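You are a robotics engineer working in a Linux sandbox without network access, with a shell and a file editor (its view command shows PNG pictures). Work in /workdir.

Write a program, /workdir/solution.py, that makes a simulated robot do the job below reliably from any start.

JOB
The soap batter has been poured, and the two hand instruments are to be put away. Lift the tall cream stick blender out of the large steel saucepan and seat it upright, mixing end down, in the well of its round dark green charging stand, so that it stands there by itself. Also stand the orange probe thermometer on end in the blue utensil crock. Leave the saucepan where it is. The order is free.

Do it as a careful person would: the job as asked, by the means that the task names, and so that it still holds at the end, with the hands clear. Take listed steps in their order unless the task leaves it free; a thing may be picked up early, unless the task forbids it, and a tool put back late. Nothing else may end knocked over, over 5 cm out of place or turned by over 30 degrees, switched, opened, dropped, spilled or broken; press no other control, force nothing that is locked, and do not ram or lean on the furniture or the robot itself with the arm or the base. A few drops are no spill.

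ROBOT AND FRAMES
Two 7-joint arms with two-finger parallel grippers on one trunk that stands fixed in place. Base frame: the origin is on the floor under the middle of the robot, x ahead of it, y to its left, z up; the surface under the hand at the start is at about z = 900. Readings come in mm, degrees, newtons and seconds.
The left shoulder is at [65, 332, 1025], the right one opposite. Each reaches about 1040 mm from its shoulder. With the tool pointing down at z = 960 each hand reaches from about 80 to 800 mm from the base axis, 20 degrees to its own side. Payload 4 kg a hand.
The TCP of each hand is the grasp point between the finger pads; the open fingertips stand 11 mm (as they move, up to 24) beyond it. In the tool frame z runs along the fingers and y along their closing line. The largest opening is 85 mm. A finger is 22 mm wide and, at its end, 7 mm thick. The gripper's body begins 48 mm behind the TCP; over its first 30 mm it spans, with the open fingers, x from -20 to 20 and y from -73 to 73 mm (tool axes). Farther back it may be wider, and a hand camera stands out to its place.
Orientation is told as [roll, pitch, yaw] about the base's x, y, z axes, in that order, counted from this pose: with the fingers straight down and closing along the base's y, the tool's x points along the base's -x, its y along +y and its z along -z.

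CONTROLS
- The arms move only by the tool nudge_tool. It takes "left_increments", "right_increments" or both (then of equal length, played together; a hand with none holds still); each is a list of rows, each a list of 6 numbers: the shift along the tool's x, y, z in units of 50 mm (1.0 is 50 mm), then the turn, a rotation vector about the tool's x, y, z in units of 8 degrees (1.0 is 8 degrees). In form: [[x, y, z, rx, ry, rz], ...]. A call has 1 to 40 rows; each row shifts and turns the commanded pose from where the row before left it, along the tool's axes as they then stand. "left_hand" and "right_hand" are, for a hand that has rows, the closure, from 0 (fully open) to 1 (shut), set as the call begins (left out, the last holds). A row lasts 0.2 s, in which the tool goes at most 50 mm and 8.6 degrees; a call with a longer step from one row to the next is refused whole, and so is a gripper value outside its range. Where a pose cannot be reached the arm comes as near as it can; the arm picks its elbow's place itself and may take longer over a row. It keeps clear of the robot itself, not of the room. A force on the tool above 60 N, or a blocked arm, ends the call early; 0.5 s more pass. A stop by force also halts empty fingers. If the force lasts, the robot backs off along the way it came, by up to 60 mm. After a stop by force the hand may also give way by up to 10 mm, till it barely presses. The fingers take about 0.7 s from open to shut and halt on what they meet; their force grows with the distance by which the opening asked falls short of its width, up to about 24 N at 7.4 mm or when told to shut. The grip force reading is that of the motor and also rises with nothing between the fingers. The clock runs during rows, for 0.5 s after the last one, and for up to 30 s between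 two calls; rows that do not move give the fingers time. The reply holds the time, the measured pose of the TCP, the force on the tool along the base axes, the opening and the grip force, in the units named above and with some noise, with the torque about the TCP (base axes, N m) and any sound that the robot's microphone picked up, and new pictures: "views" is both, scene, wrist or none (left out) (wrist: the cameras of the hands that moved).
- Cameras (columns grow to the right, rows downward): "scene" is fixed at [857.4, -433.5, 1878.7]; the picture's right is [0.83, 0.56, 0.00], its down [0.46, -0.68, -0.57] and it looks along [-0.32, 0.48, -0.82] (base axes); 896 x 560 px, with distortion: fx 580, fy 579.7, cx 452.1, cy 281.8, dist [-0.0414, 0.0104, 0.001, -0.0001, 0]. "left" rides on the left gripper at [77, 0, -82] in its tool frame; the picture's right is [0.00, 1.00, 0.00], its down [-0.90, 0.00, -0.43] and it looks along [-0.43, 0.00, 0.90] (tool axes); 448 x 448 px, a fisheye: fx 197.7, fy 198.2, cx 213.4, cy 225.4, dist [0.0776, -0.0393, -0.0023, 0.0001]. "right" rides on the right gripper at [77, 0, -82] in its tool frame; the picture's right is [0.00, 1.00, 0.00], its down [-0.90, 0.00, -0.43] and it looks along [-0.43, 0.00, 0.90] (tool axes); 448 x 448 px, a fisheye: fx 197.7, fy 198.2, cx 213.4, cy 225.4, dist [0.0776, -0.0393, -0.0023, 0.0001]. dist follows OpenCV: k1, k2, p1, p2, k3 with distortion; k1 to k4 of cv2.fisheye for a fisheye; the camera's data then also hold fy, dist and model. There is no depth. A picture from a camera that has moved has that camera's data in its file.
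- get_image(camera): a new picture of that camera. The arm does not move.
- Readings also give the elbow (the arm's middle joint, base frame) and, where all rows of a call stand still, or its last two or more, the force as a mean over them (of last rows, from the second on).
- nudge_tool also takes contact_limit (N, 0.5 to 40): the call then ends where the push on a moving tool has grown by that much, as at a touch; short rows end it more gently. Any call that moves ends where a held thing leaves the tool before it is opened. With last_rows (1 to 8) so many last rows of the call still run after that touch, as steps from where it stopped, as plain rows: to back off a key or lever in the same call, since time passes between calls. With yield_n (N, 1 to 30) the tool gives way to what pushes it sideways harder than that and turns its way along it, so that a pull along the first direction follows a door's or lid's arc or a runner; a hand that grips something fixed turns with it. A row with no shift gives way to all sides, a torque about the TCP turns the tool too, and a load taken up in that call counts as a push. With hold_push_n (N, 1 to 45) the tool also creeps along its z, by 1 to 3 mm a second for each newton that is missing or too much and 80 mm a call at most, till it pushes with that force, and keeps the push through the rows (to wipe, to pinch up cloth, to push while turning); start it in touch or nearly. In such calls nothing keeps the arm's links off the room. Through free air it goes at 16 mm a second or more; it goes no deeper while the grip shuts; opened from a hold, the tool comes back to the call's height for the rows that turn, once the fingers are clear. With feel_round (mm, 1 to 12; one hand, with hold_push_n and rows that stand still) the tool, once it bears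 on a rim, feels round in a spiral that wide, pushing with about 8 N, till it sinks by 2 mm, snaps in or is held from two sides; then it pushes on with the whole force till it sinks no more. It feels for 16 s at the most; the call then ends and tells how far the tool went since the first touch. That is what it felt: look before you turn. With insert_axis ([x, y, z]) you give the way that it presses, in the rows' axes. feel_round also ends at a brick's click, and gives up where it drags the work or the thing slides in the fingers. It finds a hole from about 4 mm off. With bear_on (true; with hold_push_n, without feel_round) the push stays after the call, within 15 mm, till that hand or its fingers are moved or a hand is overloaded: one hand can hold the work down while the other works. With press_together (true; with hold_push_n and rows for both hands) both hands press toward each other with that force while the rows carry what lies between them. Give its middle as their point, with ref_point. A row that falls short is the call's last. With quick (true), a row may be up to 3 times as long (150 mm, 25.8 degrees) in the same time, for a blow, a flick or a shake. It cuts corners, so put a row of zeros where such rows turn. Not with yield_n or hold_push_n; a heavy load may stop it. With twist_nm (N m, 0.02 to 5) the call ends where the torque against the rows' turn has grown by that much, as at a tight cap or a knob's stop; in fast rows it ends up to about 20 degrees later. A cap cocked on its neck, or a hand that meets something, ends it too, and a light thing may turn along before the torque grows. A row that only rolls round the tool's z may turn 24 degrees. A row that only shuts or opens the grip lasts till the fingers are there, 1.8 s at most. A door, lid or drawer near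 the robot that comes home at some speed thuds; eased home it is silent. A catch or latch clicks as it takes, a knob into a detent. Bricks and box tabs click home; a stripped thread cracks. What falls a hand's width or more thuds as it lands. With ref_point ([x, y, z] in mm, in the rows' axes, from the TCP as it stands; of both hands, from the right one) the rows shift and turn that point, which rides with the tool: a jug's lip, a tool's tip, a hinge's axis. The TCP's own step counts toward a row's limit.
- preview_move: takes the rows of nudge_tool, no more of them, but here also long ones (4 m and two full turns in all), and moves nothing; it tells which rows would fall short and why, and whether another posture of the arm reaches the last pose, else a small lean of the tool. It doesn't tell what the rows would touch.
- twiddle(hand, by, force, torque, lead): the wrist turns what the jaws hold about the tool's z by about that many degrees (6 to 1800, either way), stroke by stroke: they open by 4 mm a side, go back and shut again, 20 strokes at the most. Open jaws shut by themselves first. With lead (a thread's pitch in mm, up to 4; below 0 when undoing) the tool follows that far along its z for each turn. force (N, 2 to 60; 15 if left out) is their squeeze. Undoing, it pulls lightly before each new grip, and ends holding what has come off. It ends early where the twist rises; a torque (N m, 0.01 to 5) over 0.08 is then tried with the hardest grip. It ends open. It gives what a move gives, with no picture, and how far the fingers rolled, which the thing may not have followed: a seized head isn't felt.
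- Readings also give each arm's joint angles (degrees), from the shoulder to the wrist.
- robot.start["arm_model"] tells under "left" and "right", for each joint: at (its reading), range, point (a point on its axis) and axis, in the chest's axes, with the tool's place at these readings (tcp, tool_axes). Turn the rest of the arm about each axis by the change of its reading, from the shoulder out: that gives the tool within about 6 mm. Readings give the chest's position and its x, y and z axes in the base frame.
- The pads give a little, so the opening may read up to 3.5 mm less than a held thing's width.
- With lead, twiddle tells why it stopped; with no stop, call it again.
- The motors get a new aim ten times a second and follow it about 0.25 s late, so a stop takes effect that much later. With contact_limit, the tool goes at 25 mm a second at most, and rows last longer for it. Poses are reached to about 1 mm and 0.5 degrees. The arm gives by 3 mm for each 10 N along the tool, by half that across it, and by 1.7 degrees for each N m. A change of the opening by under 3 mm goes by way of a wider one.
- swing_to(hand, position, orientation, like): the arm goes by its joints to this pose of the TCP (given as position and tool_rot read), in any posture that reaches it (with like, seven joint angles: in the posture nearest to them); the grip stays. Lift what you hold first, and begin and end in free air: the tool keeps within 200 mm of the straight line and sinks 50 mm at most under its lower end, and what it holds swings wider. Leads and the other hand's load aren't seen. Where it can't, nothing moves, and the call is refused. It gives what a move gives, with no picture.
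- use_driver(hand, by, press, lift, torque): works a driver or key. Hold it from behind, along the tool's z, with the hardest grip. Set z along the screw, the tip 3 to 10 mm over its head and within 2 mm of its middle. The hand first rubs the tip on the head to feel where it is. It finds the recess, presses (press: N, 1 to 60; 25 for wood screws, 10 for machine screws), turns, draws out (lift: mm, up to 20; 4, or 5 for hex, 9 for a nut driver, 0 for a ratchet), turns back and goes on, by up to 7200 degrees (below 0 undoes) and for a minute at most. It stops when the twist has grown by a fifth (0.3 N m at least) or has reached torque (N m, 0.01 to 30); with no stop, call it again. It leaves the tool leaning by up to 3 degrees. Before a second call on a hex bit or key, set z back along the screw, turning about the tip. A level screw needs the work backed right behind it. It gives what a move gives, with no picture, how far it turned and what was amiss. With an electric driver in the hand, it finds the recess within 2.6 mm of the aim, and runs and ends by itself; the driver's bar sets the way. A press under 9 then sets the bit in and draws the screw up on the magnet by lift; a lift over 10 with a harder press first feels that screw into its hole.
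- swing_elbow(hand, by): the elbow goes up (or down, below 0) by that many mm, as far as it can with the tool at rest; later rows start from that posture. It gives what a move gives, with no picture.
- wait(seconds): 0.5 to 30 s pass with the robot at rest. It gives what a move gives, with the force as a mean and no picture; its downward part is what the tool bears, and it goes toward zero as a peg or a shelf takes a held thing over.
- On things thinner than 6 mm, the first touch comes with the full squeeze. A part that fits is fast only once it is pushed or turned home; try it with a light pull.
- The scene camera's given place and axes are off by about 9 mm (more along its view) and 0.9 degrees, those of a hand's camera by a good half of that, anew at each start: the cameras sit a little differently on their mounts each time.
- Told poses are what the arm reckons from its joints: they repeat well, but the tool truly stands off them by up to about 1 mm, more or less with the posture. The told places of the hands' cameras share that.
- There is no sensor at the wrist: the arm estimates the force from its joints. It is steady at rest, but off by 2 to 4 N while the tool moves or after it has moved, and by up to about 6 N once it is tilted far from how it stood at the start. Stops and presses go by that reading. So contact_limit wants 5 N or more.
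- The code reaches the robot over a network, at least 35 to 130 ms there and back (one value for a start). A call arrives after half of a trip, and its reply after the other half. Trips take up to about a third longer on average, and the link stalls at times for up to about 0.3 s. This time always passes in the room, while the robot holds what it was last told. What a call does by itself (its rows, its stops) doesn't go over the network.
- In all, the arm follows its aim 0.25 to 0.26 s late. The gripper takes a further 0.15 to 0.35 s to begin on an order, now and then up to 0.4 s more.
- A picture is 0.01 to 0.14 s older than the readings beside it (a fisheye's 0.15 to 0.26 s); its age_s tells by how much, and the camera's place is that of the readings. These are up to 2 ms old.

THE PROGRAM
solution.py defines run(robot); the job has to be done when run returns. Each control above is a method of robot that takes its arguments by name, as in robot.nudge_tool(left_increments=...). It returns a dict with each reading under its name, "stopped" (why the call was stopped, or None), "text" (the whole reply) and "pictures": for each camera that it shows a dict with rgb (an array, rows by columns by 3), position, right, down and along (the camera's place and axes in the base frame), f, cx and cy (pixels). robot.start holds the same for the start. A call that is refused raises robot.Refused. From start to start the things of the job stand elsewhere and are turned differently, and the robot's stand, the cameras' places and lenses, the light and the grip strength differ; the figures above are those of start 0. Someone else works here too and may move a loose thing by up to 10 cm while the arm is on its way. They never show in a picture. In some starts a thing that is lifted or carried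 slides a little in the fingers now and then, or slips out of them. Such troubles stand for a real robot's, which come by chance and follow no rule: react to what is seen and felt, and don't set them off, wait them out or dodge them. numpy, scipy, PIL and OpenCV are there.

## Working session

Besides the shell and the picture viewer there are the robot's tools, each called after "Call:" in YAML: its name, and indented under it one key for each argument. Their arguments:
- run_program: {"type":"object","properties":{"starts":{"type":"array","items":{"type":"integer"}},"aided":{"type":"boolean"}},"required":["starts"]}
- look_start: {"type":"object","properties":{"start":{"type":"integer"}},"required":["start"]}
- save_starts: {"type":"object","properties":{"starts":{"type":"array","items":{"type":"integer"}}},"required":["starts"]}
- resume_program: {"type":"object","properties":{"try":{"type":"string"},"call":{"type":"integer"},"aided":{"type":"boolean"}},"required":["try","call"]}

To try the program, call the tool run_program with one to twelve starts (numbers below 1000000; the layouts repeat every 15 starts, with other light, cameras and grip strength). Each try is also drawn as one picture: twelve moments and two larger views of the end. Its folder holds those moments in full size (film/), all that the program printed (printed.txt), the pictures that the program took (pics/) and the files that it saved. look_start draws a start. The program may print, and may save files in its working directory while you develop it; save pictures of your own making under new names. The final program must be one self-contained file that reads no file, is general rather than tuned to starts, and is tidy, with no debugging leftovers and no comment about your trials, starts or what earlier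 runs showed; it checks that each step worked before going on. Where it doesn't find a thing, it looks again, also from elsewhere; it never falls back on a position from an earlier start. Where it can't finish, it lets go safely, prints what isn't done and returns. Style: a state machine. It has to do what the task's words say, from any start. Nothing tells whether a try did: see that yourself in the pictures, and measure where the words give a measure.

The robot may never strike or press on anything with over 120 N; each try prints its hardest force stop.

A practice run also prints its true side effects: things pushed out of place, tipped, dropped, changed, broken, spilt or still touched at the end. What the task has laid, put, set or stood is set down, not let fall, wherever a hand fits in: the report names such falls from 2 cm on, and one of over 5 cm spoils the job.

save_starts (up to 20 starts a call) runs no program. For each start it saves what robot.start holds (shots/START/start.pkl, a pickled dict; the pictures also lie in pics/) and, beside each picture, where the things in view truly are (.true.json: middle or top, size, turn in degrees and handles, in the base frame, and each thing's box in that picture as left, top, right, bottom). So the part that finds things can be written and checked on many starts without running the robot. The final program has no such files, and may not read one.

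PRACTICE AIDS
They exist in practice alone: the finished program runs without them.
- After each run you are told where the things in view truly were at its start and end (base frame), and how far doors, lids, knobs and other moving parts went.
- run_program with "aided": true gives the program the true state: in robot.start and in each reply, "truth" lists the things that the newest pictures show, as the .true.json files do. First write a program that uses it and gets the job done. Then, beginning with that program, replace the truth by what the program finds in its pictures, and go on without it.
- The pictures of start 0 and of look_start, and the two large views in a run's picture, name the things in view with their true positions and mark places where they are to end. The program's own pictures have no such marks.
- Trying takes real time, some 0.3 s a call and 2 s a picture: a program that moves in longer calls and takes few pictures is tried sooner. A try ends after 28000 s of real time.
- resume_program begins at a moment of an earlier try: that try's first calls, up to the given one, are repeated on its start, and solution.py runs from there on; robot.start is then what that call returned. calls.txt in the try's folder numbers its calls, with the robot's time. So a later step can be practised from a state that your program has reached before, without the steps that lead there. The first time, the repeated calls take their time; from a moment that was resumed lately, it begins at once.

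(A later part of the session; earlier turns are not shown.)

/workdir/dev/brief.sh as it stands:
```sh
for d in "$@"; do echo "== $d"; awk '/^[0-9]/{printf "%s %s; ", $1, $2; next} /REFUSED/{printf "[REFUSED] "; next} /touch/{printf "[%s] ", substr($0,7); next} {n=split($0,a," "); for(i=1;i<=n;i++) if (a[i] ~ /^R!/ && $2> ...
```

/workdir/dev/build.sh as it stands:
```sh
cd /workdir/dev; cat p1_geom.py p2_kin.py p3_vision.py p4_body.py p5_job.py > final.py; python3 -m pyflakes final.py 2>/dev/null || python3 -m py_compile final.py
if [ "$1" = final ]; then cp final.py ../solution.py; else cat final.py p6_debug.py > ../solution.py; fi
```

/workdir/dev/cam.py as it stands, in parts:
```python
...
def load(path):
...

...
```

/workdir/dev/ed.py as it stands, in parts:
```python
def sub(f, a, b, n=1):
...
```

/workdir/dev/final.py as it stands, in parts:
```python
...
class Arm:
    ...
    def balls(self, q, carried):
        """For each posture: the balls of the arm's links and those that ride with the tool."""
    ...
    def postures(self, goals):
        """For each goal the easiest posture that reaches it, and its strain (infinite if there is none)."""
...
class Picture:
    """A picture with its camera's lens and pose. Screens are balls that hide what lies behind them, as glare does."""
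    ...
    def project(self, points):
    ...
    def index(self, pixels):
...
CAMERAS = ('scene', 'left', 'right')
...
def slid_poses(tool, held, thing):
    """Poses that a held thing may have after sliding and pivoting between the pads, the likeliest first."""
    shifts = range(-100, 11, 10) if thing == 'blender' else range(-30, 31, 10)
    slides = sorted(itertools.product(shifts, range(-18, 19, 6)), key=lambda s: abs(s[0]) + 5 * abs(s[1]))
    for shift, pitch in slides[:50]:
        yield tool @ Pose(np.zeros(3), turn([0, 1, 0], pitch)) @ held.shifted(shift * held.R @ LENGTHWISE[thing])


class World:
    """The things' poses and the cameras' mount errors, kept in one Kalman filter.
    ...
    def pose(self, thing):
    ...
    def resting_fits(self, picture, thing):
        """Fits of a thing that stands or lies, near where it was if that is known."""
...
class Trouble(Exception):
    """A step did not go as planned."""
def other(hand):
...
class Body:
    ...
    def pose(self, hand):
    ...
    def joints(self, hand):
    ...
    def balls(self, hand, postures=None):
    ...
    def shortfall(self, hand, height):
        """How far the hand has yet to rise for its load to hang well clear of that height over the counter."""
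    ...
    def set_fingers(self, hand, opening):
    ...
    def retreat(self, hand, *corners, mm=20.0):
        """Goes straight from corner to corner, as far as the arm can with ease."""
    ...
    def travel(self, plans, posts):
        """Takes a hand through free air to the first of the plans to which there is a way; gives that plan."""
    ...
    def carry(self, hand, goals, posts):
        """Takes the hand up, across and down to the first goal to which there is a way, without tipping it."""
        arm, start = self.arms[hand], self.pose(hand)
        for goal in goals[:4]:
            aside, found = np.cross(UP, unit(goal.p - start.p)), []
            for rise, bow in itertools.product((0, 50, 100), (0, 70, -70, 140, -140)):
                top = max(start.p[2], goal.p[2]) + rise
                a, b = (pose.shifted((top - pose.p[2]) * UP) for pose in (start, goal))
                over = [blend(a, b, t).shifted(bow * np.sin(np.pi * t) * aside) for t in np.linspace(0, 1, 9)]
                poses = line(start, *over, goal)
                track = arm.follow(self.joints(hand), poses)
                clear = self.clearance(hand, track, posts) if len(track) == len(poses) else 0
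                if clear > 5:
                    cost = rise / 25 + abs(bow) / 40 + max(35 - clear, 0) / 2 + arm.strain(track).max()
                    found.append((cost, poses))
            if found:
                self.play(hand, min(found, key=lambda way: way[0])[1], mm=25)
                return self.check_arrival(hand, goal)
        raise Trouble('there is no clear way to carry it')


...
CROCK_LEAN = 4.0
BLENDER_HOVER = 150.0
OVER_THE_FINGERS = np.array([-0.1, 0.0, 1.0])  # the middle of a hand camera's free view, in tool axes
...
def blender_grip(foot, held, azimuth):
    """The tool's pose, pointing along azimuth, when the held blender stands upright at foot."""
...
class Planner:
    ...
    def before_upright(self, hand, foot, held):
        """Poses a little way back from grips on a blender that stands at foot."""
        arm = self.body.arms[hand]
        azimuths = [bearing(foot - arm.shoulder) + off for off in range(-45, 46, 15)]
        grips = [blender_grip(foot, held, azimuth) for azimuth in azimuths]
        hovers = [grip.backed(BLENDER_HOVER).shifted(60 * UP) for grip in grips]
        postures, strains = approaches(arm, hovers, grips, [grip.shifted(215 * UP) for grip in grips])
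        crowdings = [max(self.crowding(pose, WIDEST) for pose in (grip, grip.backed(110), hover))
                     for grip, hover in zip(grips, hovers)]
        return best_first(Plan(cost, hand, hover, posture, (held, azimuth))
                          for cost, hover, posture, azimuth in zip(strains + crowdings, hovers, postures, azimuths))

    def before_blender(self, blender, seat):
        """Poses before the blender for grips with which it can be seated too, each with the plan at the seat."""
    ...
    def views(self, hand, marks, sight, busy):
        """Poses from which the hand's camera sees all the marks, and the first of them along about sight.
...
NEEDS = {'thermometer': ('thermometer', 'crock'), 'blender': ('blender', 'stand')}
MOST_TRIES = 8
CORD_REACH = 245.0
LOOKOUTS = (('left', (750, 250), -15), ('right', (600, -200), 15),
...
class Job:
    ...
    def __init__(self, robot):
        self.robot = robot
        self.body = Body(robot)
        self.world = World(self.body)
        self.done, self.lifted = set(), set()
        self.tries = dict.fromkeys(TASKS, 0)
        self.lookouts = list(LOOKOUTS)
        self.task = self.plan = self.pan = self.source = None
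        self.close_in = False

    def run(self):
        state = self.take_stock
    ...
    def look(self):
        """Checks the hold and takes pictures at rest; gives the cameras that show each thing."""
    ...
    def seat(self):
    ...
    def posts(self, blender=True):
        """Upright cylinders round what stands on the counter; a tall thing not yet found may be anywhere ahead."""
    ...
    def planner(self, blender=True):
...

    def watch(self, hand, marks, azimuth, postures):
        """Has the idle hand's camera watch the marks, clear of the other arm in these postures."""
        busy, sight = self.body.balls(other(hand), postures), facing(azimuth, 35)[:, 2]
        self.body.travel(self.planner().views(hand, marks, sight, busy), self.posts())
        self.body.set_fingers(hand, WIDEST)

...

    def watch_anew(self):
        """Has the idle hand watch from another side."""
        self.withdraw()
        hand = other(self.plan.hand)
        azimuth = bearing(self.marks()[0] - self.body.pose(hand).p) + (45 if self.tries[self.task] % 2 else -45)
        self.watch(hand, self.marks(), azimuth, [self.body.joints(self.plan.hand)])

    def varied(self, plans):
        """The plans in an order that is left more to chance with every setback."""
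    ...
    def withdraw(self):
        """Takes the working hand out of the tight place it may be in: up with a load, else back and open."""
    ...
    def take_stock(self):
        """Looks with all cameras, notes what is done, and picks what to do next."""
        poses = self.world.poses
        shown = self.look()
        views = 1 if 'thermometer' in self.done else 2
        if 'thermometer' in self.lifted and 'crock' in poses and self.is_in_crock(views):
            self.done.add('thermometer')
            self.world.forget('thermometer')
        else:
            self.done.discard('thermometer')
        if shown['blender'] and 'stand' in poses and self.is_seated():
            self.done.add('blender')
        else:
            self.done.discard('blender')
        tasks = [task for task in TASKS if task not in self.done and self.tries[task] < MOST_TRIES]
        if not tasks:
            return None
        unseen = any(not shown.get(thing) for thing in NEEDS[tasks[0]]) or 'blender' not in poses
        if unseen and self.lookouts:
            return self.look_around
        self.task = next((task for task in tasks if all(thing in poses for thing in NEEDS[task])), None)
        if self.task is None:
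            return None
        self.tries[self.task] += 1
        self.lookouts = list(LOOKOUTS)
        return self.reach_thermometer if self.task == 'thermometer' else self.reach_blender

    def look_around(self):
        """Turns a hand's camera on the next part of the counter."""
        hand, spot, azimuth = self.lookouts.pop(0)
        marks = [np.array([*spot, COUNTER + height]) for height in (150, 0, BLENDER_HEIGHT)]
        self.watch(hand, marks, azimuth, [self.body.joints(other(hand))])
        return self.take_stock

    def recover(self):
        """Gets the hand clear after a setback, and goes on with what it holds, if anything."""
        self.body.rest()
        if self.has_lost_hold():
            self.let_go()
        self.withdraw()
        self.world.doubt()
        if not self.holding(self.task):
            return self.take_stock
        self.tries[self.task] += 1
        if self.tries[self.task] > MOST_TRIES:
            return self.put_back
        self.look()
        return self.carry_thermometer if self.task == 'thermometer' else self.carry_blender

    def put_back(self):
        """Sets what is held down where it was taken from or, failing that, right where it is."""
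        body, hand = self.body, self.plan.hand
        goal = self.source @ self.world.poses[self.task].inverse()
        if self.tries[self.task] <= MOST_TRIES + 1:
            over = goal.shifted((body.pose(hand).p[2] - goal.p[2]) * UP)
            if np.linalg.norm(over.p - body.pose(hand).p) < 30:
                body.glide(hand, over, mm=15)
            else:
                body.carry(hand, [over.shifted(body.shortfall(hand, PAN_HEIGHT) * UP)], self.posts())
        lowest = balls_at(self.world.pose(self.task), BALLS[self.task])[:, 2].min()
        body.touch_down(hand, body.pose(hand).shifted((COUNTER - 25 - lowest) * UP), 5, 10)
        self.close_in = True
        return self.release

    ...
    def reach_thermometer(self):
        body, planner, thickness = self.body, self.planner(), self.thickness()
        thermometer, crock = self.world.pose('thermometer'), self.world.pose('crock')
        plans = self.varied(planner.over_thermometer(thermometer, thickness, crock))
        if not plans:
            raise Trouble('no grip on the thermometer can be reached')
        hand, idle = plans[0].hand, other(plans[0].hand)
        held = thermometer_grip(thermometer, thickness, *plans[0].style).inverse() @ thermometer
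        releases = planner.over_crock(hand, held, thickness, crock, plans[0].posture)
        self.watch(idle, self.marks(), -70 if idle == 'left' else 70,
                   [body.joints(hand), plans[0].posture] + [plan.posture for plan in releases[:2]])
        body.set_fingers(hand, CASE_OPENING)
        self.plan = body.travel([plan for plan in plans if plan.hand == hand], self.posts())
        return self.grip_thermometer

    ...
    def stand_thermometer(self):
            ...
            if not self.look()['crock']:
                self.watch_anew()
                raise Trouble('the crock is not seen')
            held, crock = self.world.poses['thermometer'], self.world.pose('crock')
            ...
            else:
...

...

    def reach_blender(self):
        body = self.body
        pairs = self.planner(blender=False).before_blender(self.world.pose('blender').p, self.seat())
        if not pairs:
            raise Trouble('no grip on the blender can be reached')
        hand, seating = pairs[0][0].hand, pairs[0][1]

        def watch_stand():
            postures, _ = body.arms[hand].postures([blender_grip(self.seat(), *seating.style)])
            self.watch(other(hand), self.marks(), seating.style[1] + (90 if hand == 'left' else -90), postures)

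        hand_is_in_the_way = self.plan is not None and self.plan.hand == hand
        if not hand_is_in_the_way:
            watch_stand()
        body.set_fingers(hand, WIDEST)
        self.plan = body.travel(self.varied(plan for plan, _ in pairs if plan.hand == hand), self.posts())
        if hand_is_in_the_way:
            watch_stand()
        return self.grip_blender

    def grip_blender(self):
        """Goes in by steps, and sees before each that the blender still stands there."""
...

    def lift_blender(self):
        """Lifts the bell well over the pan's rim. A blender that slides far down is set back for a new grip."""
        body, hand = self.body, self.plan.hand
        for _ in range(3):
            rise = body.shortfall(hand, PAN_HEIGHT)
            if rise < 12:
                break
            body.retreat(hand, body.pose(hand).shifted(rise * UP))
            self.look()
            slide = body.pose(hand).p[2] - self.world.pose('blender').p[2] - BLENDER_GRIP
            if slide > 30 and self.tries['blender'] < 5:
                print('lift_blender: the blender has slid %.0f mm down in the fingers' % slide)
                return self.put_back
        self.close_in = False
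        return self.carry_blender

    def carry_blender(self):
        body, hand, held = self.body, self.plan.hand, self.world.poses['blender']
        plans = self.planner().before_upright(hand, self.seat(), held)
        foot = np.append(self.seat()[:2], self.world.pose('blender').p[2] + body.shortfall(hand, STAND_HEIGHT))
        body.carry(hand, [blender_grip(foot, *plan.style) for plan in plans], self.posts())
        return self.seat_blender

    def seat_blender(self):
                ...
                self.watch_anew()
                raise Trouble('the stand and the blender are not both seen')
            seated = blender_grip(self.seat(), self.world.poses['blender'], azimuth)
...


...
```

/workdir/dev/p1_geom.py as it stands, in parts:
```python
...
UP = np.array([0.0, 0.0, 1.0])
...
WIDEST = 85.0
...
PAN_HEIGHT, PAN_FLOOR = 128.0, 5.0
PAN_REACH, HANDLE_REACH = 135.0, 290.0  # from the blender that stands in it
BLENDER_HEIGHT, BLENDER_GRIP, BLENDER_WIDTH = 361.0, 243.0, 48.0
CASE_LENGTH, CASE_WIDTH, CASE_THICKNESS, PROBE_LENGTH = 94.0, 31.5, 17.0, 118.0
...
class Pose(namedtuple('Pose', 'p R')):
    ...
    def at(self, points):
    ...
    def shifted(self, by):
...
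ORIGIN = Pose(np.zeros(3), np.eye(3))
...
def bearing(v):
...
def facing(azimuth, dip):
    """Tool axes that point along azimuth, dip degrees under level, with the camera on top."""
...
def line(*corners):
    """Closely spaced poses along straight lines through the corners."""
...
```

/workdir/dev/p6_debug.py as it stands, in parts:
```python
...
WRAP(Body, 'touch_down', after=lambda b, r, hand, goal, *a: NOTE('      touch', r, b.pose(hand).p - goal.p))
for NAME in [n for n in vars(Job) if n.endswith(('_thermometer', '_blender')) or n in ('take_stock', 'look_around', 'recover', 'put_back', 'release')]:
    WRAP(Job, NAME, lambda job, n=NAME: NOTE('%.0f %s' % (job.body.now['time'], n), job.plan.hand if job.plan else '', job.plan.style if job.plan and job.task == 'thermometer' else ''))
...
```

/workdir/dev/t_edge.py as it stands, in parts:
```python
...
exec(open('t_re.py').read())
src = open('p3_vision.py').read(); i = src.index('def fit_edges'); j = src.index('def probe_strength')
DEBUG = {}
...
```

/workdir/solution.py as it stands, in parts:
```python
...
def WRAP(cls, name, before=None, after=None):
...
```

```bash
cd /workdir/dev; python3 - <<'EOF'
from ed import sub, between
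sub('p1_geom.py', "361.0, 243.0, 48.0", "361.0, 243.0, 46.0")
import glob
def where(s):
    fs=[f for f in ('p1_geom.py','p2_kin.py','p3_vision.py','p4_body.py','p5_job.py') if s in open(f).read()]
    assert len(fs)==1,(s,fs); return fs[0]
def S(a,b): sub(where(a),a,b)
S("range(-100, 11, 10) if thing", "range(-120, 11, 10) if thing")
S("abs(s[0]) + 5 * abs(s[1])", "abs(s[0]) + 7 * abs(s[1])")
S("min(found, key=lambda way: way[0])[1], mm=25)", "min(found, key=lambda way: way[0])[1], mm=17)")
S("MOST_TRIES = 8\n", "MOST_TRIES, MOST_REGRIPS = 8, 5\n")
S("""        self.close_in = False

    def run(self):""", """        self.ahead = []  # postures that the working arm is going to need
        self.close_in = False
        self.regrips = 0

    def run(self):""")
S('''    def watch(self, hand, marks, azimuth, postures):
        """Has the idle hand's camera watch the marks, clear of the other arm in these postures."""
        busy, sight = self.body.balls(other(hand), postures), facing(azimuth, 35)[:, 2]
        self.body.travel(self.planner().views(hand, marks, sight, busy), self.posts())
''', '''    def watch(self, hand, marks, azimuth):
        """Has the idle hand's camera watch the marks, clear of where the other arm is and is going to be."""
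        busy = self.body.balls(other(hand), [self.body.joints(other(hand)), *self.ahead])
        self.body.travel(self.planner().views(hand, marks, facing(azimuth, 35)[:, 2], busy), self.posts())
''')
S('''    def watch_anew(self):
        """Has the idle hand watch from another side."""
        self.withdraw()
        hand = other(self.plan.hand)
        azimuth = bearing(self.marks()[0] - self.body.pose(hand).p) + (45 if self.tries[self.task] % 2 else -45)
        self.watch(hand, self.marks(), azimuth, [self.body.joints(self.plan.hand)])

''', '')
S('''        poses = self.world.poses
        shown = self.look()
''', '''        poses, self.ahead = self.world.poses, []
        shown = self.look()
''')
S("self.watch(hand, marks, azimuth, [self.body.joints(other(hand))])", "self.watch(hand, marks, azimuth)")
S('''        if self.tries[self.task] > MOST_TRIES:
            return self.put_back
        self.look()
''', '''        return self.put_back if self.tries[self.task] > MOST_TRIES else self.watch_anew

    def watch_anew(self):
        """Has the idle hand, which may have been in the way or seen too little, watch from another side."""
        hand, marks = other(self.plan.hand), self.marks()
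        azimuth = bearing(marks[0] - self.body.pose(hand).p) + (35 if self.tries[self.task] % 2 else -35)
        self.watch(hand, marks, azimuth)
        self.look()
''')
S("if np.linalg.norm(over.p - body.pose(hand).p) < 30:", "if np.linalg.norm(over.p - body.pose(hand).p) < 90:")
S('''        self.watch(idle, self.marks(), -70 if idle == 'left' else 70,
                   [body.joints(hand), plans[0].posture] + [plan.posture for plan in releases[:2]])
''', '''        self.ahead = [plan.posture for plan in plans[:1] + releases[:2]]
        self.watch(idle, self.marks(), -70 if idle == 'left' else 70)
''')
S('''                self.watch_anew()
                raise Trouble('the crock is not seen')''', '''                raise Trouble('the crock is not seen')''')
S('''                self.watch_anew()
                raise Trouble('the stand and the blender''', '''                raise Trouble('the stand and the blender''')
s=open('p5_job.py').read()
a=s.index("    def reach_blender(self):"); b=s.index("    def grip_blender(self):")
s=s[:a]+'''    def reach_blender(self):
        body, foot = self.body, self.world.pose('blender').p
        pairs = self.planner(blender=False).before_blender(foot, self.seat())
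        if not pairs:
            raise Trouble('no grip on the blender can be reached')
        taking, seating = pairs[0]
        hand, idle = taking.hand, other(taking.hand)
        grip, seated = blender_grip(foot, *taking.style), blender_grip(self.seat(), *seating.style)
        way = line(seated, seated.shifted(BLENDER_LIFT * UP), grip.shifted(BLENDER_LIFT * UP), grip)
        self.ahead = [taking.posture, *body.arms[hand].postures(way[::7])[0]]
        watch_stand = partial(self.watch, idle, self.marks(), seating.style[1] + (90 if hand == 'left' else -90))
        hand_is_in_the_way = self.plan is not None and self.plan.hand == hand
        if not hand_is_in_the_way:
            watch_stand()
        body.set_fingers(hand, WIDEST)
        self.plan = body.travel(self.varied(plan for plan, _ in pairs if plan.hand == hand), self.posts())
        if hand_is_in_the_way:
            watch_stand()
        return self.grip_blender

'''+s[b:]
a=s.index("    def lift_blender(self):"); b=s.index("    def carry_blender(self):")
s=s[:a]+'''    def lift_blender(self):
        """Lifts the bell well over the pan's rim. If it slides far or does not come up, it is set back."""
        body, hand = self.body, self.plan.hand
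        start = body.pose(hand)
        for _ in range(3):
            body.retreat(hand, body.pose(hand).shifted(body.shortfall(hand, PAN_HEIGHT) * UP))
            self.look()
            if np.hypot(*(body.pose(hand).p - start.p)[:2]) > 12:
                break
            slide = body.pose(hand).p[2] - self.world.pose('blender').p[2] - BLENDER_GRIP
            if slide > 30 and self.regrips < MOST_REGRIPS:
                print('lift_blender: the blender has slid %.0f mm down in the fingers' % slide)
                self.regrips += 1
                self.tries['blender'] -= 1
                return self.put_back
            if body.shortfall(hand, PAN_HEIGHT) < 12:
                self.close_in = False
                return self.carry_blender
        print('lift_blender: the blender has not come straight up')
        return self.put_back

'''+s[b:]
open('p5_job.py','w').write(s)
S("BLENDER_HOVER = 150.0", "BLENDER_HOVER, BLENDER_LIFT = 150.0, 215.0")
S("[grip.shifted(215 * UP) for grip in grips]", "[grip.shifted(BLENDER_LIFT * UP) for grip in grips]")
sub('p6_debug.py', "'recover', 'put_back'", "'recover', 'watch_anew', 'put_back'")
EOF
timeout 500 sh dry.sh 2>&1 | tail -20 | cut -c1-160; awk 'length>120' final.py
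cat > /tmp/q.py <<'EOF'
exec(open('final.py').read()); import json, glob
from PIL import Image
np.set_printoptions(precision=0, suppress=True, linewidth=200)
class B:
    def bare_balls(s,h): return np.zeros((0,4))
d='/workdir/runs/019_start2015/pics/'
for n in (169,175,180,185,190,196,202,211,216):
    for k,c in enumerate(CAMERAS):
        f=d+'%03d_%s'%(n+k,c); data=json.load(open(f+'.json')); data['rgb']=np.array(Image.open(f+'.png').convert('RGB'))
        w=World(B()); w.handled['blender']=UP; p=Picture(data,ORIGIN,np.zeros((0,4)))
        for shape,fit,q in w.resting_fits(p,'blender'): print(n+k,c,fit.pose.p,'q %.2f met %.2f'%(q,fit.met), p.project(fit.pose.at([[0,0,352],[0,0,193]])).ravel())
EOF
python3 - < /tmp/q.py
```

```text
0 OK [1, 1] t=103 cpu=5 r(10, -1, 0) 4.3 W[ 508  326 1179]-71 r(100, -4.0) 2.1 l 1.2 W[ 554 -292 1181]58 12
1 OK [1, 1] t=91 cpu=4 r(0, 1, 0) 5.1 W[ 587  257 1214]-66 r(80, -4.0) 2.9 l 1.1 W[ 541 -352 1142]38 10
2 OK [1, 1] t=96 cpu=4 r(0, -1, 0) 2.7 W[ 550  286 1227]-66 r(0, -4.0) 1.9 l 0.6 W[ 404 -250 1244]39 10
3 OK [1, 1] t=90 cpu=4 r(30, 1, 0) 3.3 W[ 568  335 1201]-60 r(340, 4.0) 1.3 l 2.1 W[ 566 -371 1259]53 12
4 OK [1, 1] t=102 cpu=4 r(0, -1, 0) 3.9 W[ 595  372 1172]-67 r(40, -4.0) 1.3 l 0.6 W[ 627 -316 1204]63 13
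5 OK [1, 1] t=92 cpu=4 r(30, 1, 0) 2.1 W[ 335  381 1097]-66 r(0, 4.0) 1.4 l 0.8 W[ 453 -261 1148]54 12
6 OK [1, 1] t=101 cpu=5 r(30, 1, 0) 3.5 W[ 562  386 1150]-62 r(0, 4.0) 1.3 l 0.6 W[ 401 -291 1141]60 13
7 OK [1, 1] t=95 cpu=4 r(30, 1, 0) 3.4 W[ 441  300 1161]-69 r(100, 4.0) 1.1 l 0.6 W[ 453 -333 1229]30 12
8 OK [1, 1] t=92 cpu=6 r(10, 1, 0) 4.2 W[ 397  223 1128]-78 r(80, -4.0) 1.9 l 2.1 W[ 490 -298 1245]27 12
9 OK [1, 1] t=80 cpu=5 r(10, -1, 0) 4.1 W[ 347  558 1163]-29 r(60, -4.0) 2.1 r 1.8 W[ 358  256 1215]-60 8
10 OK [1, 1] t=86 cpu=6 r(20, -1, 0) 2.6 W[ 468  375 1169]-70 r(40, 4.0) 0.7 l 2.0 W[ 554 -292 1181]58 11
11 OK [1, 1] t=105 cpu=5 r(0, -1, 0) 2.6 W[ 579  235 1137]-70 r(40, -4.0) 1.3 l 0.7 W[ 522 -345 1161]46 12
12 OK [1, 1] t=90 cpu=5 l(40, 1, 0) 4.3 W[ 254 -183 1506]37 l(0, -4.0) 1.5 l 0.8 W[ 573 -493 1222]46 11
13 OK [1, 1] t=101 cpu=4 r(30, 1, 0) 2.1 W[ 373  244 1123]-70 r(340, 4.0) 1.3 l 1.1 W[ 560 -449 1189]46 14
14 OK [1, 1] t=90 cpu=4 r(0, -1, 0) 2.2 W[ 506  459 1118]-71 r(40, -4.0) 1.3 l 2.1 W[ 453 -261 1148]54 10
170 left [618.  13. 916.] q 0.28 met 0.58 [261. 347. 245. 369.]
```

```bash
cd /workdir/dev; cat > p7_inject.py <<'EOF'

INJECT = {'stand_thermometer': 2, 'seat_blender': 2}
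def FAULT(job, shown):
    import sys
    caller = sys._getframe(2).f_code.co_name
    if caller in INJECT:
        INJECT[caller] -= 1
        if INJECT[caller] == 0: raise Trouble('forced setback')
WRAP(Job, 'look', after=FAULT)
EOF
sh build.sh; cat p7_inject.py >> ../solution.py; python3 -m py_compile ../solution.py && echo ok
```

```text
ok
```

Call:
run_program:
  starts: [2019,24,39,18,23,25,27,29,16,26]
  aided: true

```text
start 2019: the program ran to its end; ended at 235 s after 174 calls; force stops 0; side effects: none; picture: runs/021_start2019/film.png
truly, at the start (base frame, mm): cordless stick blender middle [798.0, 253.0, 1085.0], turned -90.0 degrees; blender's charging stand middle [725.0, -107.0, 920.0], turned -90.0 degrees; probe thermometer middle [679.0, -360.0, 909.0], turned 160.0 degrees; utensil crock middle [515.0, 279.0, 980.0], turned -1.0 degrees; saucepan of soap batter middle [809.0, 324.0, 963.0], turned -90.0 degrees
truly, at the end (base frame, mm): cordless stick blender middle [796.0, 252.0, 1086.0], turned -92.0 degrees; blender's charging stand middle [725.0, -107.0, 920.0], turned -90.0 degrees; probe thermometer middle [521.0, 317.0, 1016.0], turned 79.0 degrees; utensil crock middle [515.0, 279.0, 980.0], turned -1.0 degrees; saucepan of soap batter middle [809.0, 324.0, 963.0], turned -90.0 degrees; blender's run key middle [796.0, 252.0, 1265.0], slid to -0.0 (shut 0.0, open 2.0)
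truly, parts that move: blender's run key slides from 0 (shut) to 2 (open) mm: -0 at the start, -0 to -0 on the way, -0 at the end; thermometer's on/off key slides from 0 (shut) to 2 (open) mm: -0 at the start, -0 to -0 on the way, -0 at the end
grip_thermometer: the thermometer is not seen where it lay
stand_thermometer: forced setback
lift_blender: the blender has not come straight up
put_back: the right hand did not get to its goal (stopped in row 6 (right hand): the arm was blocked; the commanded pose is now the measured one)
carry_blender: there is no clear way to carry it
carry_blender: there is no clear way to carry it
carry_blender: there is no clear way to carry it
carry_blender: there is no clear way to carry it
carry_blender: there is no clear way to carry it
carry_blender: there is no clear way to carry it
carry_blender: there is no clear way to carry it
put_back: the right hand did not get to its goal (stopped in row 6 (right hand): the arm was blocked; the commanded pose is now the measured one)
Not done: the blender is not seated in its stand

start 24: the program ran to its end; ended at 215 s after 155 calls; force stops 0; side effects: none; picture: runs/021_start24/film.png
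truly, at the start (base frame, mm): cordless stick blender middle [798.0, 253.0, 1085.0], turned -90.0 degrees; blender's charging stand middle [725.0, -107.0, 920.0], turned -90.0 degrees; probe thermometer middle [679.0, -360.0, 909.0], turned 160.0 degrees; utensil crock middle [515.0, 279.0, 980.0], turned -1.0 degrees; saucepan of soap batter middle [809.0, 324.0, 963.0], turned -90.0 degrees
truly, at the end (base frame, mm): cordless stick blender middle [798.0, 253.0, 1085.0], turned -90.0 degrees; blender's charging stand middle [725.0, -107.0, 920.0], turned -90.0 degrees; probe thermometer middle [497.0, 246.0, 1015.0], turned -116.0 degrees; utensil crock middle [515.0, 279.0, 980.0], turned -1.0 degrees; saucepan of soap batter middle [809.0, 324.0, 963.0], turned -90.0 degrees; blender's run key middle [798.0, 253.0, 1265.0], slid to -0.0 (shut 0.0, open 2.0)
truly, parts that move: blender's run key slides from 0 (shut) to 2 (open) mm: -0 at the start, -0 to -0 on the way, -0 at the end; thermometer's on/off key slides from 0 (shut) to 2 (open) mm: -0 at the start, -0 to -0 on the way, -0 at the end
stand_thermometer: forced setback
lift_blender: the blender has not come straight up
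put_back: the right hand did not get to its goal (stopped in row 4 (right hand): the arm was blocked; the commanded pose is now the measured one)
carry_blender: there is no clear way to carry it
carry_blender: there is no clear way to carry it
carry_blender: there is no clear way to carry it
carry_blender: there is no clear way to carry it
carry_blender: there is no clear way to carry it
carry_blender: there is no clear way to carry it
carry_blender: there is no clear way to carry it
Not done: the blender is not seated in its stand

start 39: the program ran to its end; ended at 237 s after 180 calls; force stops 0; side effects: none; picture: runs/021_start39/film.png
truly, at the start (base frame, mm): cordless stick blender middle [798.0, 253.0, 1085.0], turned -90.0 degrees; blender's charging stand middle [725.0, -107.0, 920.0], turned -90.0 degrees; probe thermometer middle [679.0, -360.0, 909.0], turned 160.0 degrees; utensil crock middle [515.0, 279.0, 980.0], turned -1.0 degrees; saucepan of soap batter middle [809.0, 324.0, 963.0], turned -90.0 degrees
truly, at the end (base frame, mm): cordless stick blender middle [799.0, 252.0, 1085.0], turned -91.0 degrees; blender's charging stand middle [725.0, -107.0, 920.0], turned -90.0 degrees; probe thermometer middle [495.0, 246.0, 1016.0], turned -117.0 degrees; utensil crock middle [515.0, 279.0, 980.0], turned -1.0 degrees; saucepan of soap batter middle [809.0, 324.0, 963.0], turned -90.0 degrees; blender's run key middle [799.0, 252.0, 1265.0], slid to -0.0 (shut 0.0, open 2.0)
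truly, parts that move: blender's run key slides from 0 (shut) to 2 (open) mm: -0 at the start, -0 to -0 on the way, -0 at the end; thermometer's on/off key slides from 0 (shut) to 2 (open) mm: -0 at the start, -0 to -0 on the way, -0 at the end
lift_thermometer: the thermometer has left the fingers
stand_thermometer: forced setback
lift_blender: the blender has not come straight up
put_back: the right hand did not get to its goal (out of reach)
carry_blender: there is no clear way to carry it
carry_blender: there is no clear way to carry it
carry_blender: there is no clear way to carry it
carry_blender: there is no clear way to carry it
carry_blender: there is no clear way to carry it
carry_blender: there is no clear way to carry it
carry_blender: there is no clear way to carry it
Not done: the blender is not seated in its stand

start 18: the program ran to its end; ended at 210 s after 156 calls; force stops 0; side effects: none; picture: runs/021_start18/film.png
truly, at the start (base frame, mm): cordless stick blender middle [693.0, 325.0, 1085.0], turned -74.0 degrees; blender's charging stand middle [675.0, -107.0, 920.0], turned -90.0 degrees; probe thermometer middle [423.0, -175.0, 909.0], turned -65.0 degrees; utensil crock middle [640.0, 39.0, 980.0], turned -73.0 degrees; saucepan of soap batter middle [684.0, 396.0, 963.0], turned -74.0 degrees; thermometer's on/off key middle [461.0, -255.0, 917.0], slid to -0.0 (shut 0.0, open 2.0); blender's run key middle [693.0, 325.0, 1265.0], slid to -0.0 (shut 0.0, open 2.0)
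truly, at the end (base frame, mm): cordless stick blender middle [677.0, -108.0, 1092.0], turned -65.0 degrees; blender's charging stand middle [675.0, -107.0, 920.0], turned -90.0 degrees; probe thermometer middle [675.0, 25.0, 1016.0], turned -20.0 degrees; utensil crock middle [640.0, 39.0, 980.0], turned -73.0 degrees; saucepan of soap batter middle [684.0, 396.0, 963.0], turned -74.0 degrees; blender's run key middle [677.0, -108.0, 1272.0], slid to -0.0 (shut 0.0, open 2.0); blender's charging stand cord middle [736.0, -208.0, 938.0]; blender's charging stand plug middle [829.0, -260.0, 921.0], turned -90.0 degrees
truly, parts that move: thermometer's on/off key slides from 0 (shut) to 2 (open) mm: -0 at the start, -0 to -0 on the way, -0 at the end; blender's run key slides from 0 (shut) to 2 (open) mm: -0 at the start, -0 to -0 on the way, -0 at the end
grip_thermometer: the thermometer is not seen where it lay
stand_thermometer: forced setback
seat_blender: forced setback

start 23: the program ran to its end; ended at 329 s after 236 calls; force stops 0; side effects: none; picture: runs/021_start23/film.png
truly, at the start (base frame, mm): cordless stick blender middle [848.0, 286.0, 1085.0], turned 17.0 degrees; blender's charging stand middle [725.0, -157.0, 920.0], turned -90.0 degrees; probe thermometer middle [463.0, -299.0, 909.0], turned 81.0 degrees; utensil crock middle [552.0, -79.0, 980.0], turned 19.0 degrees; saucepan of soap batter middle [777.0, 275.0, 963.0], turned 17.0 degrees
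truly, at the end (base frame, mm): cordless stick blender middle [724.0, -161.0, 1092.0], turned -39.0 degrees; blender's charging stand middle [725.0, -157.0, 920.0], turned -90.0 degrees; probe thermometer middle [551.0, -84.0, 1000.0], turned -100.0 degrees; utensil crock middle [552.0, -79.0, 980.0], turned 19.0 degrees; saucepan of soap batter middle [777.0, 275.0, 963.0], turned 17.0 degrees; blender's run key middle [724.0, -161.0, 1272.0], slid to -0.0 (shut 0.0, open 2.0); thermometer's on/off key middle [541.0, -137.0, 1071.0], slid to -0.0 (shut 0.0, open 2.0); blender's charging stand cord middle [786.0, -258.0, 938.0]; spatula with a wooden handle middle [935.0, -135.0, 906.0], turned -178.0 degrees; blender's charging stand plug middle [879.0, -310.0, 921.0], turned -90.0 degrees
truly, parts that move: blender's run key slides from 0 (shut) to 2 (open) mm: -0 at the start, -0 to -0 on the way, -0 at the end; thermometer's on/off key slides from 0 (shut) to 2 (open) mm: -0 at the start, -0 to -0 on the way, -0 at the end; kitchen scale tare button slides from 0 (shut) to 2 (open) mm: -0 at the start, -0 to -0 on the way, -0 at the end
stand_thermometer: forced setback
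lift_blender: the blender has slid 47 mm down in the fingers
lift_blender: the blender has slid 54 mm down in the fingers
lift_blender: the blender has slid 108 mm down in the fingers
seat_blender: forced setback

start 25: the program ran to its end; ended at 237 s after 168 calls; force stops 0; side effects: none; picture: runs/021_start25/film.png
truly, at the start (base frame, mm): cordless stick blender middle [762.0, 359.0, 1085.0], turned -30.0 degrees; blender's charging stand middle [675.0, -57.0, 920.0], turned -90.0 degrees; probe thermometer middle [476.0, -72.0, 909.0], turned 136.0 degrees; utensil crock middle [574.0, 109.0, 980.0], turned 20.0 degrees; saucepan of soap batter middle [706.0, 404.0, 963.0], turned -30.0 degrees; thermometer's on/off key middle [412.0, -10.0, 917.0], slid to -0.0 (shut 0.0, open 2.0)
truly, at the end (base frame, mm): cordless stick blender middle [675.0, -60.0, 1092.0], turned -59.0 degrees; blender's charging stand middle [675.0, -57.0, 920.0], turned -90.0 degrees; probe thermometer middle [603.0, 134.0, 1016.0], turned 35.0 degrees; utensil crock middle [574.0, 109.0, 980.0], turned 20.0 degrees; saucepan of soap batter middle [706.0, 404.0, 963.0], turned -30.0 degrees; blender's run key middle [675.0, -60.0, 1272.0], slid to -0.0 (shut 0.0, open 2.0); thermometer's on/off key middle [603.0, 133.0, 1105.0], slid to -0.0 (shut 0.0, open 2.0); blender's charging stand cord middle [736.0, -158.0, 938.0]; blender's charging stand plug middle [829.0, -210.0, 921.0], turned -90.0 degrees; whisk middle [950.0, -365.0, 927.0], turned 0.0 degrees
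truly, parts that move: thermometer's on/off key slides from 0 (shut) to 2 (open) mm: -0 at the start, -0 to -0 on the way, -0 at the end; blender's run key slides from 0 (shut) to 2 (open) mm: -0 at the start, -0 to -0 on the way, -0 at the end
lift_thermometer: the thermometer has left the fingers
stand_thermometer: forced setback
seat_blender: forced setback

start 27: the program ran to its end; ended at 182 s after 131 calls; force stops 0; side effects: stick blender tipped; picture: runs/021_start27/film.png
truly, at the start (base frame, mm): cordless stick blender middle [840.0, 206.0, 1085.0], turned 23.0 degrees; blender's charging stand middle [725.0, -257.0, 920.0], turned -90.0 degrees; probe thermometer middle [524.0, -253.0, 909.0], turned -175.0 degrees; utensil crock middle [478.0, -142.0, 980.0], turned -169.0 degrees; saucepan of soap batter middle [771.0, 187.0, 963.0], turned 23.0 degrees; thermometer's on/off key middle [436.0, -261.0, 917.0], slid to -0.0 (shut 0.0, open 2.0)
truly, at the end (base frame, mm): cordless stick blender middle [858.0, 89.0, 938.0], turned 113.0 degrees; blender's charging stand middle [725.0, -257.0, 920.0], turned -90.0 degrees; probe thermometer middle [483.0, -180.0, 1016.0], turned -73.0 degrees; utensil crock middle [478.0, -142.0, 980.0], turned -169.0 degrees; saucepan of soap batter middle [771.0, 187.0, 963.0], turned 23.0 degrees; thermometer's on/off key middle [485.0, -181.0, 1105.0], slid to -0.0 (shut 0.0, open 2.0); blender's mixing disc middle [706.0, 18.0, 932.0], turned to 0.3 degrees (shut 0.0, open 360.0)
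truly, parts that move: thermometer's on/off key slides from 0 (shut) to 2 (open) mm: -0 at the start, -0 to -0 on the way, -0 at the end; blender's run key slides from 0 (shut) to 2 (open) mm: -0 at the start, -0 to -0 on the way, -0 at the end; kitchen scale tare button slides from 0 (shut) to 2 (open) mm: -0 at the start, -0 to -0 on the way, -0 at the end; blender's mixing disc turns from 0 (shut) to 360 (open) degrees: 0.3 at the start, 0.3 to 0.3 on the way, 0.3 at the end
stand_thermometer: forced setback
carry_blender: the left hand did not get to its goal (stopped in row 28 (left hand): the held thing left the tool; the commanded pose is now the measured one)
Not done: the blender is not seated in its stand

start 29: the program ran to its end; ended at 193 s after 139 calls; force stops 0; side effects: none; picture: runs/021_start29/film.png
truly, at the start (base frame, mm): cordless stick blender middle [825.0, 265.0, 1085.0], turned -90.0 degrees; blender's charging stand middle [675.0, -107.0, 920.0], turned -90.0 degrees; probe thermometer middle [478.0, -344.0, 909.0], turned 149.0 degrees; utensil crock middle [605.0, 248.0, 980.0], turned 112.0 degrees; saucepan of soap batter middle [835.0, 336.0, 963.0], turned -90.0 degrees; thermometer's on/off key middle [401.0, -299.0, 917.0], slid to -0.0 (shut 0.0, open 2.0)
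truly, at the end (base frame, mm): cordless stick blender middle [673.0, -107.0, 1092.0], turned -165.0 degrees; blender's charging stand middle [675.0, -107.0, 920.0], turned -90.0 degrees; probe thermometer middle [576.0, 224.0, 1016.0], turned -137.0 degrees; utensil crock middle [605.0, 248.0, 980.0], turned 112.0 degrees; saucepan of soap batter middle [835.0, 336.0, 963.0], turned -90.0 degrees; blender's run key middle [673.0, -107.0, 1272.0], slid to -0.0 (shut 0.0, open 2.0); blender's charging stand cord middle [736.0, -208.0, 938.0]; blender's charging stand plug middle [829.0, -260.0, 921.0], turned -90.0 degrees
truly, parts that move: thermometer's on/off key slides from 0 (shut) to 2 (open) mm: -0 at the start, -0 to -0 on the way, -0 at the end; blender's run key slides from 0 (shut) to 2 (open) mm: -0 at the start, -0 to -0 on the way, -0 at the end
stand_thermometer: forced setback
seat_blender: forced setback

start 16: the program ran to its end; ended at 297 s after 218 calls; force stops 0; side effects: none; picture: runs/021_start16/film.png
truly, at the start (base frame, mm): cordless stick blender middle [800.0, 285.0, 1085.0], turned -51.0 degrees; blender's charging stand middle [775.0, -107.0, 920.0], turned -90.0 degrees; probe thermometer middle [633.0, -284.0, 909.0], turned -40.0 degrees; utensil crock middle [549.0, -7.0, 980.0], turned -127.0 degrees; saucepan of soap batter middle [764.0, 346.0, 963.0], turned -51.0 degrees
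truly, at the end (base frame, mm): cordless stick blender middle [774.0, -108.0, 1092.0], turned -77.0 degrees; blender's charging stand middle [775.0, -107.0, 920.0], turned -90.0 degrees; probe thermometer middle [952.0, -621.0, 909.0], turned 178.0 degrees; utensil crock middle [549.0, -7.0, 980.0], turned -127.0 degrees; saucepan of soap batter middle [764.0, 346.0, 963.0], turned -51.0 degrees; blender's run key middle [774.0, -108.0, 1272.0], slid to -0.0 (shut 0.0, open 2.0); blender's charging stand cord middle [836.0, -208.0, 938.0]; blender's charging stand plug middle [929.0, -260.0, 921.0], turned -90.0 degrees
truly, parts that move: blender's run key slides from 0 (shut) to 2 (open) mm: -0 at the start, -0 to -0 on the way, -0 at the end; thermometer's on/off key slides from 0 (shut) to 2 (open) mm: -0 at the start, -0 to -0 on the way, -0 at the end
grip_thermometer: the thermometer is not seen where it lay
lift_thermometer: the thermometer has left the fingers
lift_thermometer: the thermometer has left the fingers
lift_thermometer: the thermometer has left the fingers
carry_thermometer: the right hand did not get to its goal (stopped (right hand): the held thing left the tool; the commanded pose is now the measured one)
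reach_thermometer: no grip on the thermometer can be reached
reach_thermometer: no grip on the thermometer can be reached
reach_thermometer: no grip on the thermometer can be reached
seat_blender: forced setback
Not done: the thermometer is not standing in the crock

start 26: the program ran to its end; ended at 214 s after 141 calls; force stops 0; side effects: none; picture: runs/021_start26/film.png
truly, at the start (base frame, mm): cordless stick blender middle [753.0, 386.0, 1085.0], turned 3.0 degrees; blender's charging stand middle [675.0, -107.0, 920.0], turned -90.0 degrees; probe thermometer middle [493.0, -219.0, 909.0], turned -129.0 degrees; utensil crock middle [753.0, 41.0, 980.0], turned -92.0 degrees; saucepan of soap batter middle [682.0, 393.0, 963.0], turned 3.0 degrees; thermometer's on/off key middle [437.0, -287.0, 917.0], slid to -0.0 (shut 0.0, open 2.0)
truly, at the end (base frame, mm): cordless stick blender middle [675.0, -110.0, 1092.0], turned -36.0 degrees; blender's charging stand middle [675.0, -107.0, 920.0], turned -90.0 degrees; probe thermometer middle [725.0, 15.0, 1016.0], turned -143.0 degrees; utensil crock middle [753.0, 41.0, 980.0], turned -92.0 degrees; saucepan of soap batter middle [682.0, 393.0, 963.0], turned 3.0 degrees; blender's run key middle [675.0, -110.0, 1272.0], slid to -0.0 (shut 0.0, open 2.0); blender's charging stand cord middle [736.0, -208.0, 938.0]; blender's charging stand plug middle [829.0, -260.0, 921.0], turned -90.0 degrees
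truly, parts that move: thermometer's on/off key slides from 0 (shut) to 2 (open) mm: -0 at the start, -0 to -0 on the way, -0 at the end; blender's run key slides from 0 (shut) to 2 (open) mm: -0 at the start, -0 to -0 on the way, -0 at the end; kitchen scale tare button slides from 0 (shut) to 2 (open) mm: -0 at the start, -0 to -0 on the way, -0 at the end
stand_thermometer: forced setback
seat_blender: forced setback
```

```bash
cd /workdir/dev; sh build.sh; cat > /tmp/q.py <<'EOF'
import pickle, numpy as np
np.set_printoptions(precision=0, suppress=True, linewidth=220)
for run in ('021_start2019','021_start24','021_start39'):
    L=pickle.load(open('/workdir/runs/%s/log.pkl'%run,'rb'))
    k=[i for i,e in enumerate(L) if e['holders'].get('blender')]
    h=L[k[0]]['holders']['blender']; o='left' if h=='right' else 'right'
    for e in L[k[0]-1:k[0]+2]:
        n=e['now']; A=np.array
        print(run[4:],h[0],'%.0f'%n['time'], A(n[h+'_position']), A(n[h+'_tool_rot']), A(n[h+'_joint angles']), 'el',A(n[h+'_elbow']), '| idle', A(n[o+'_position']), A(n[o+'_elbow']))
EOF
python3 - < /tmp/q.py; python3 t_slide.py 021_start27 021_start23 | cut -c1-250; sh brief.sh 021_start16 021_start23 | cut -c1-700
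```

```text
start2019 r 151 [ 797.  251. 1149.] [   2.   86. -139.] [ 38.  53.   0.  58.   1. -16.  -1.] el [ 326. -128. 1280.] | idle [ 431.  275. 1291.] [ -10.  272. 1436.]
start2019 r 160 [ 834.  280. 1149.] [  -1.   74. -143.] [38. 63. -2. 24.  1. 19. -0.] el [ 359. -105. 1217.] | idle [ 431.  275. 1291.] [ -10.  272. 1436.]
start2019 r 174 [ 832.  279. 1148.] [   0.   76. -142.] [38. 61. -2. 29.  1. 13.  0.] el [ 355. -109. 1227.] | idle [ 580.  402. 1234.] [ 186.  451. 1408.]
start24 r 120 [ 793.  249. 1149.] [   5.   86. -136.] [ 38.  52.  -0.  59.   2. -17.  -1.] el [ 326. -130. 1283.] | idle [ 478.  306. 1270.] [  90.  361. 1443.]
start24 r 130 [ 811.  261. 1288.] [   1.   82. -141.] [37. 54. -4. 26.  3. 18.  0.] el [ 334. -129. 1273.] | idle [ 478.  306. 1270.] [  90.  361. 1443.]
start24 r 140 [ 827.  274. 1151.] [   0.   73. -141.] [37. 61. -3. 28.  3. 19.  0.] el [ 355. -113. 1232.] | idle [ 388.  246. 1316.] [ -18.  270. 1434.]
start39 r 154 [ 795.  250. 1149.] [   1.   86. -140.] [ 37.  52.  -2.  58.   2. -17.  -1.] el [ 329. -133. 1281.] | idle [ 507.  376. 1252.] [ 102.  378. 1441.]
start39 r 163 [ 825.  272. 1216.] [  -2.   78. -143.] [37. 59. -5. 24.  4. 19.  0.] el [ 351. -120. 1244.] | idle [ 508.  376. 1252.] [ 102.  378. 1441.]
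start39 r 175 [ 827.  277. 1150.] [  -3.   75. -144.] [37. 60. -4. 31.  3. 14. -0.] el [ 355. -115. 1234.] | idle [ 489.  301. 1274.] [  83.  354. 1444.]
021_start23 | l F35 pre 244 p86: 291(44) | l F34 pre 244 p86: 297(43) | l F35 pre 243 p86: 349(43) | l F34 pre 243 p86: 243(48) 244(48) 244(48) 244(48) 244(48) 243(48) 243(48) ['seat_blender: forced setback']
021_start27 | l F24 pre 243 p76: 242(49) ['Not done: the blender is not seated in its s', 'carry_blender: the left hand did not get to ']
== 021_start16
0 take_stock; 1 reach_th; 16 grip_th; (R!th0) 22 recover; 26 take_stock; 27 reach_th; 34 grip_th; 49 lift_th; 52 recover; 58 take_stock; (R!th0) 59 reach_th; 71 grip_th; 86 lift_th; 90 recover; 95 take_stock; (R!th0) 96 reach_th; 112 grip_th; 127 lift_th; 132 recover; 136 take_stock; (R!th0) 137 reach_th; 152 grip_th; 167 lift_th; 171 carry_th; 175 recover; 176 take_stock; (R!th2) 177 reach_th; 177 recover; 183 take_stock; 184 reach_th; 184 recover; 188 take_stock; 189 reach_th; 189 recover; 193 take_stock; 194 reach_bl; 220 grip_bl; 235 lift_bl; 239 carry_bl; 250 seat_bl; (R!th1) 257 recover; 263 watch_anew; (R!th0) 268 carry_bl; 273 seat_bl; (R!th1) [touch True [-1.8  0.5  8.5]] 288 releas
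== 021_start23
0 take_stock; 1 reach_th; 31 grip_th; 45 lift_th; 49 carry_th; 60 stand_th; 68 recover; 72 watch_anew; 86 carry_th; 91 stand_th; [touch True [0.  0.1 9. ]] 110 release; 115 take_stock; (R!th1) 116 reach_bl; 137 grip_bl; 151 lift_bl; (R!bl0) 155 put_back; [touch True [ 0.4 -0.8 43.8]] 166 release; 170 take_stock; 172 reach_bl; 178 grip_bl; 192 lift_bl; (R!bl0) 197 put_back; [touch True [-0.9  0.5 42.6]] 208 release; 212 take_stock; 213 reach_bl; 219 grip_bl; 234 lift_bl; (R!bl0) 238 put_back; [touch True [ 0.   0.2 40.9]] 247 release; 251 take_stock; 252 reach_bl; 259 grip_bl; 273 lift_bl; 277 carry_bl; 287 seat_bl; 294 recover; 299 watch_anew; 303 carry_bl; 308 seat_bl; [touch True [-0.1 -1.
```

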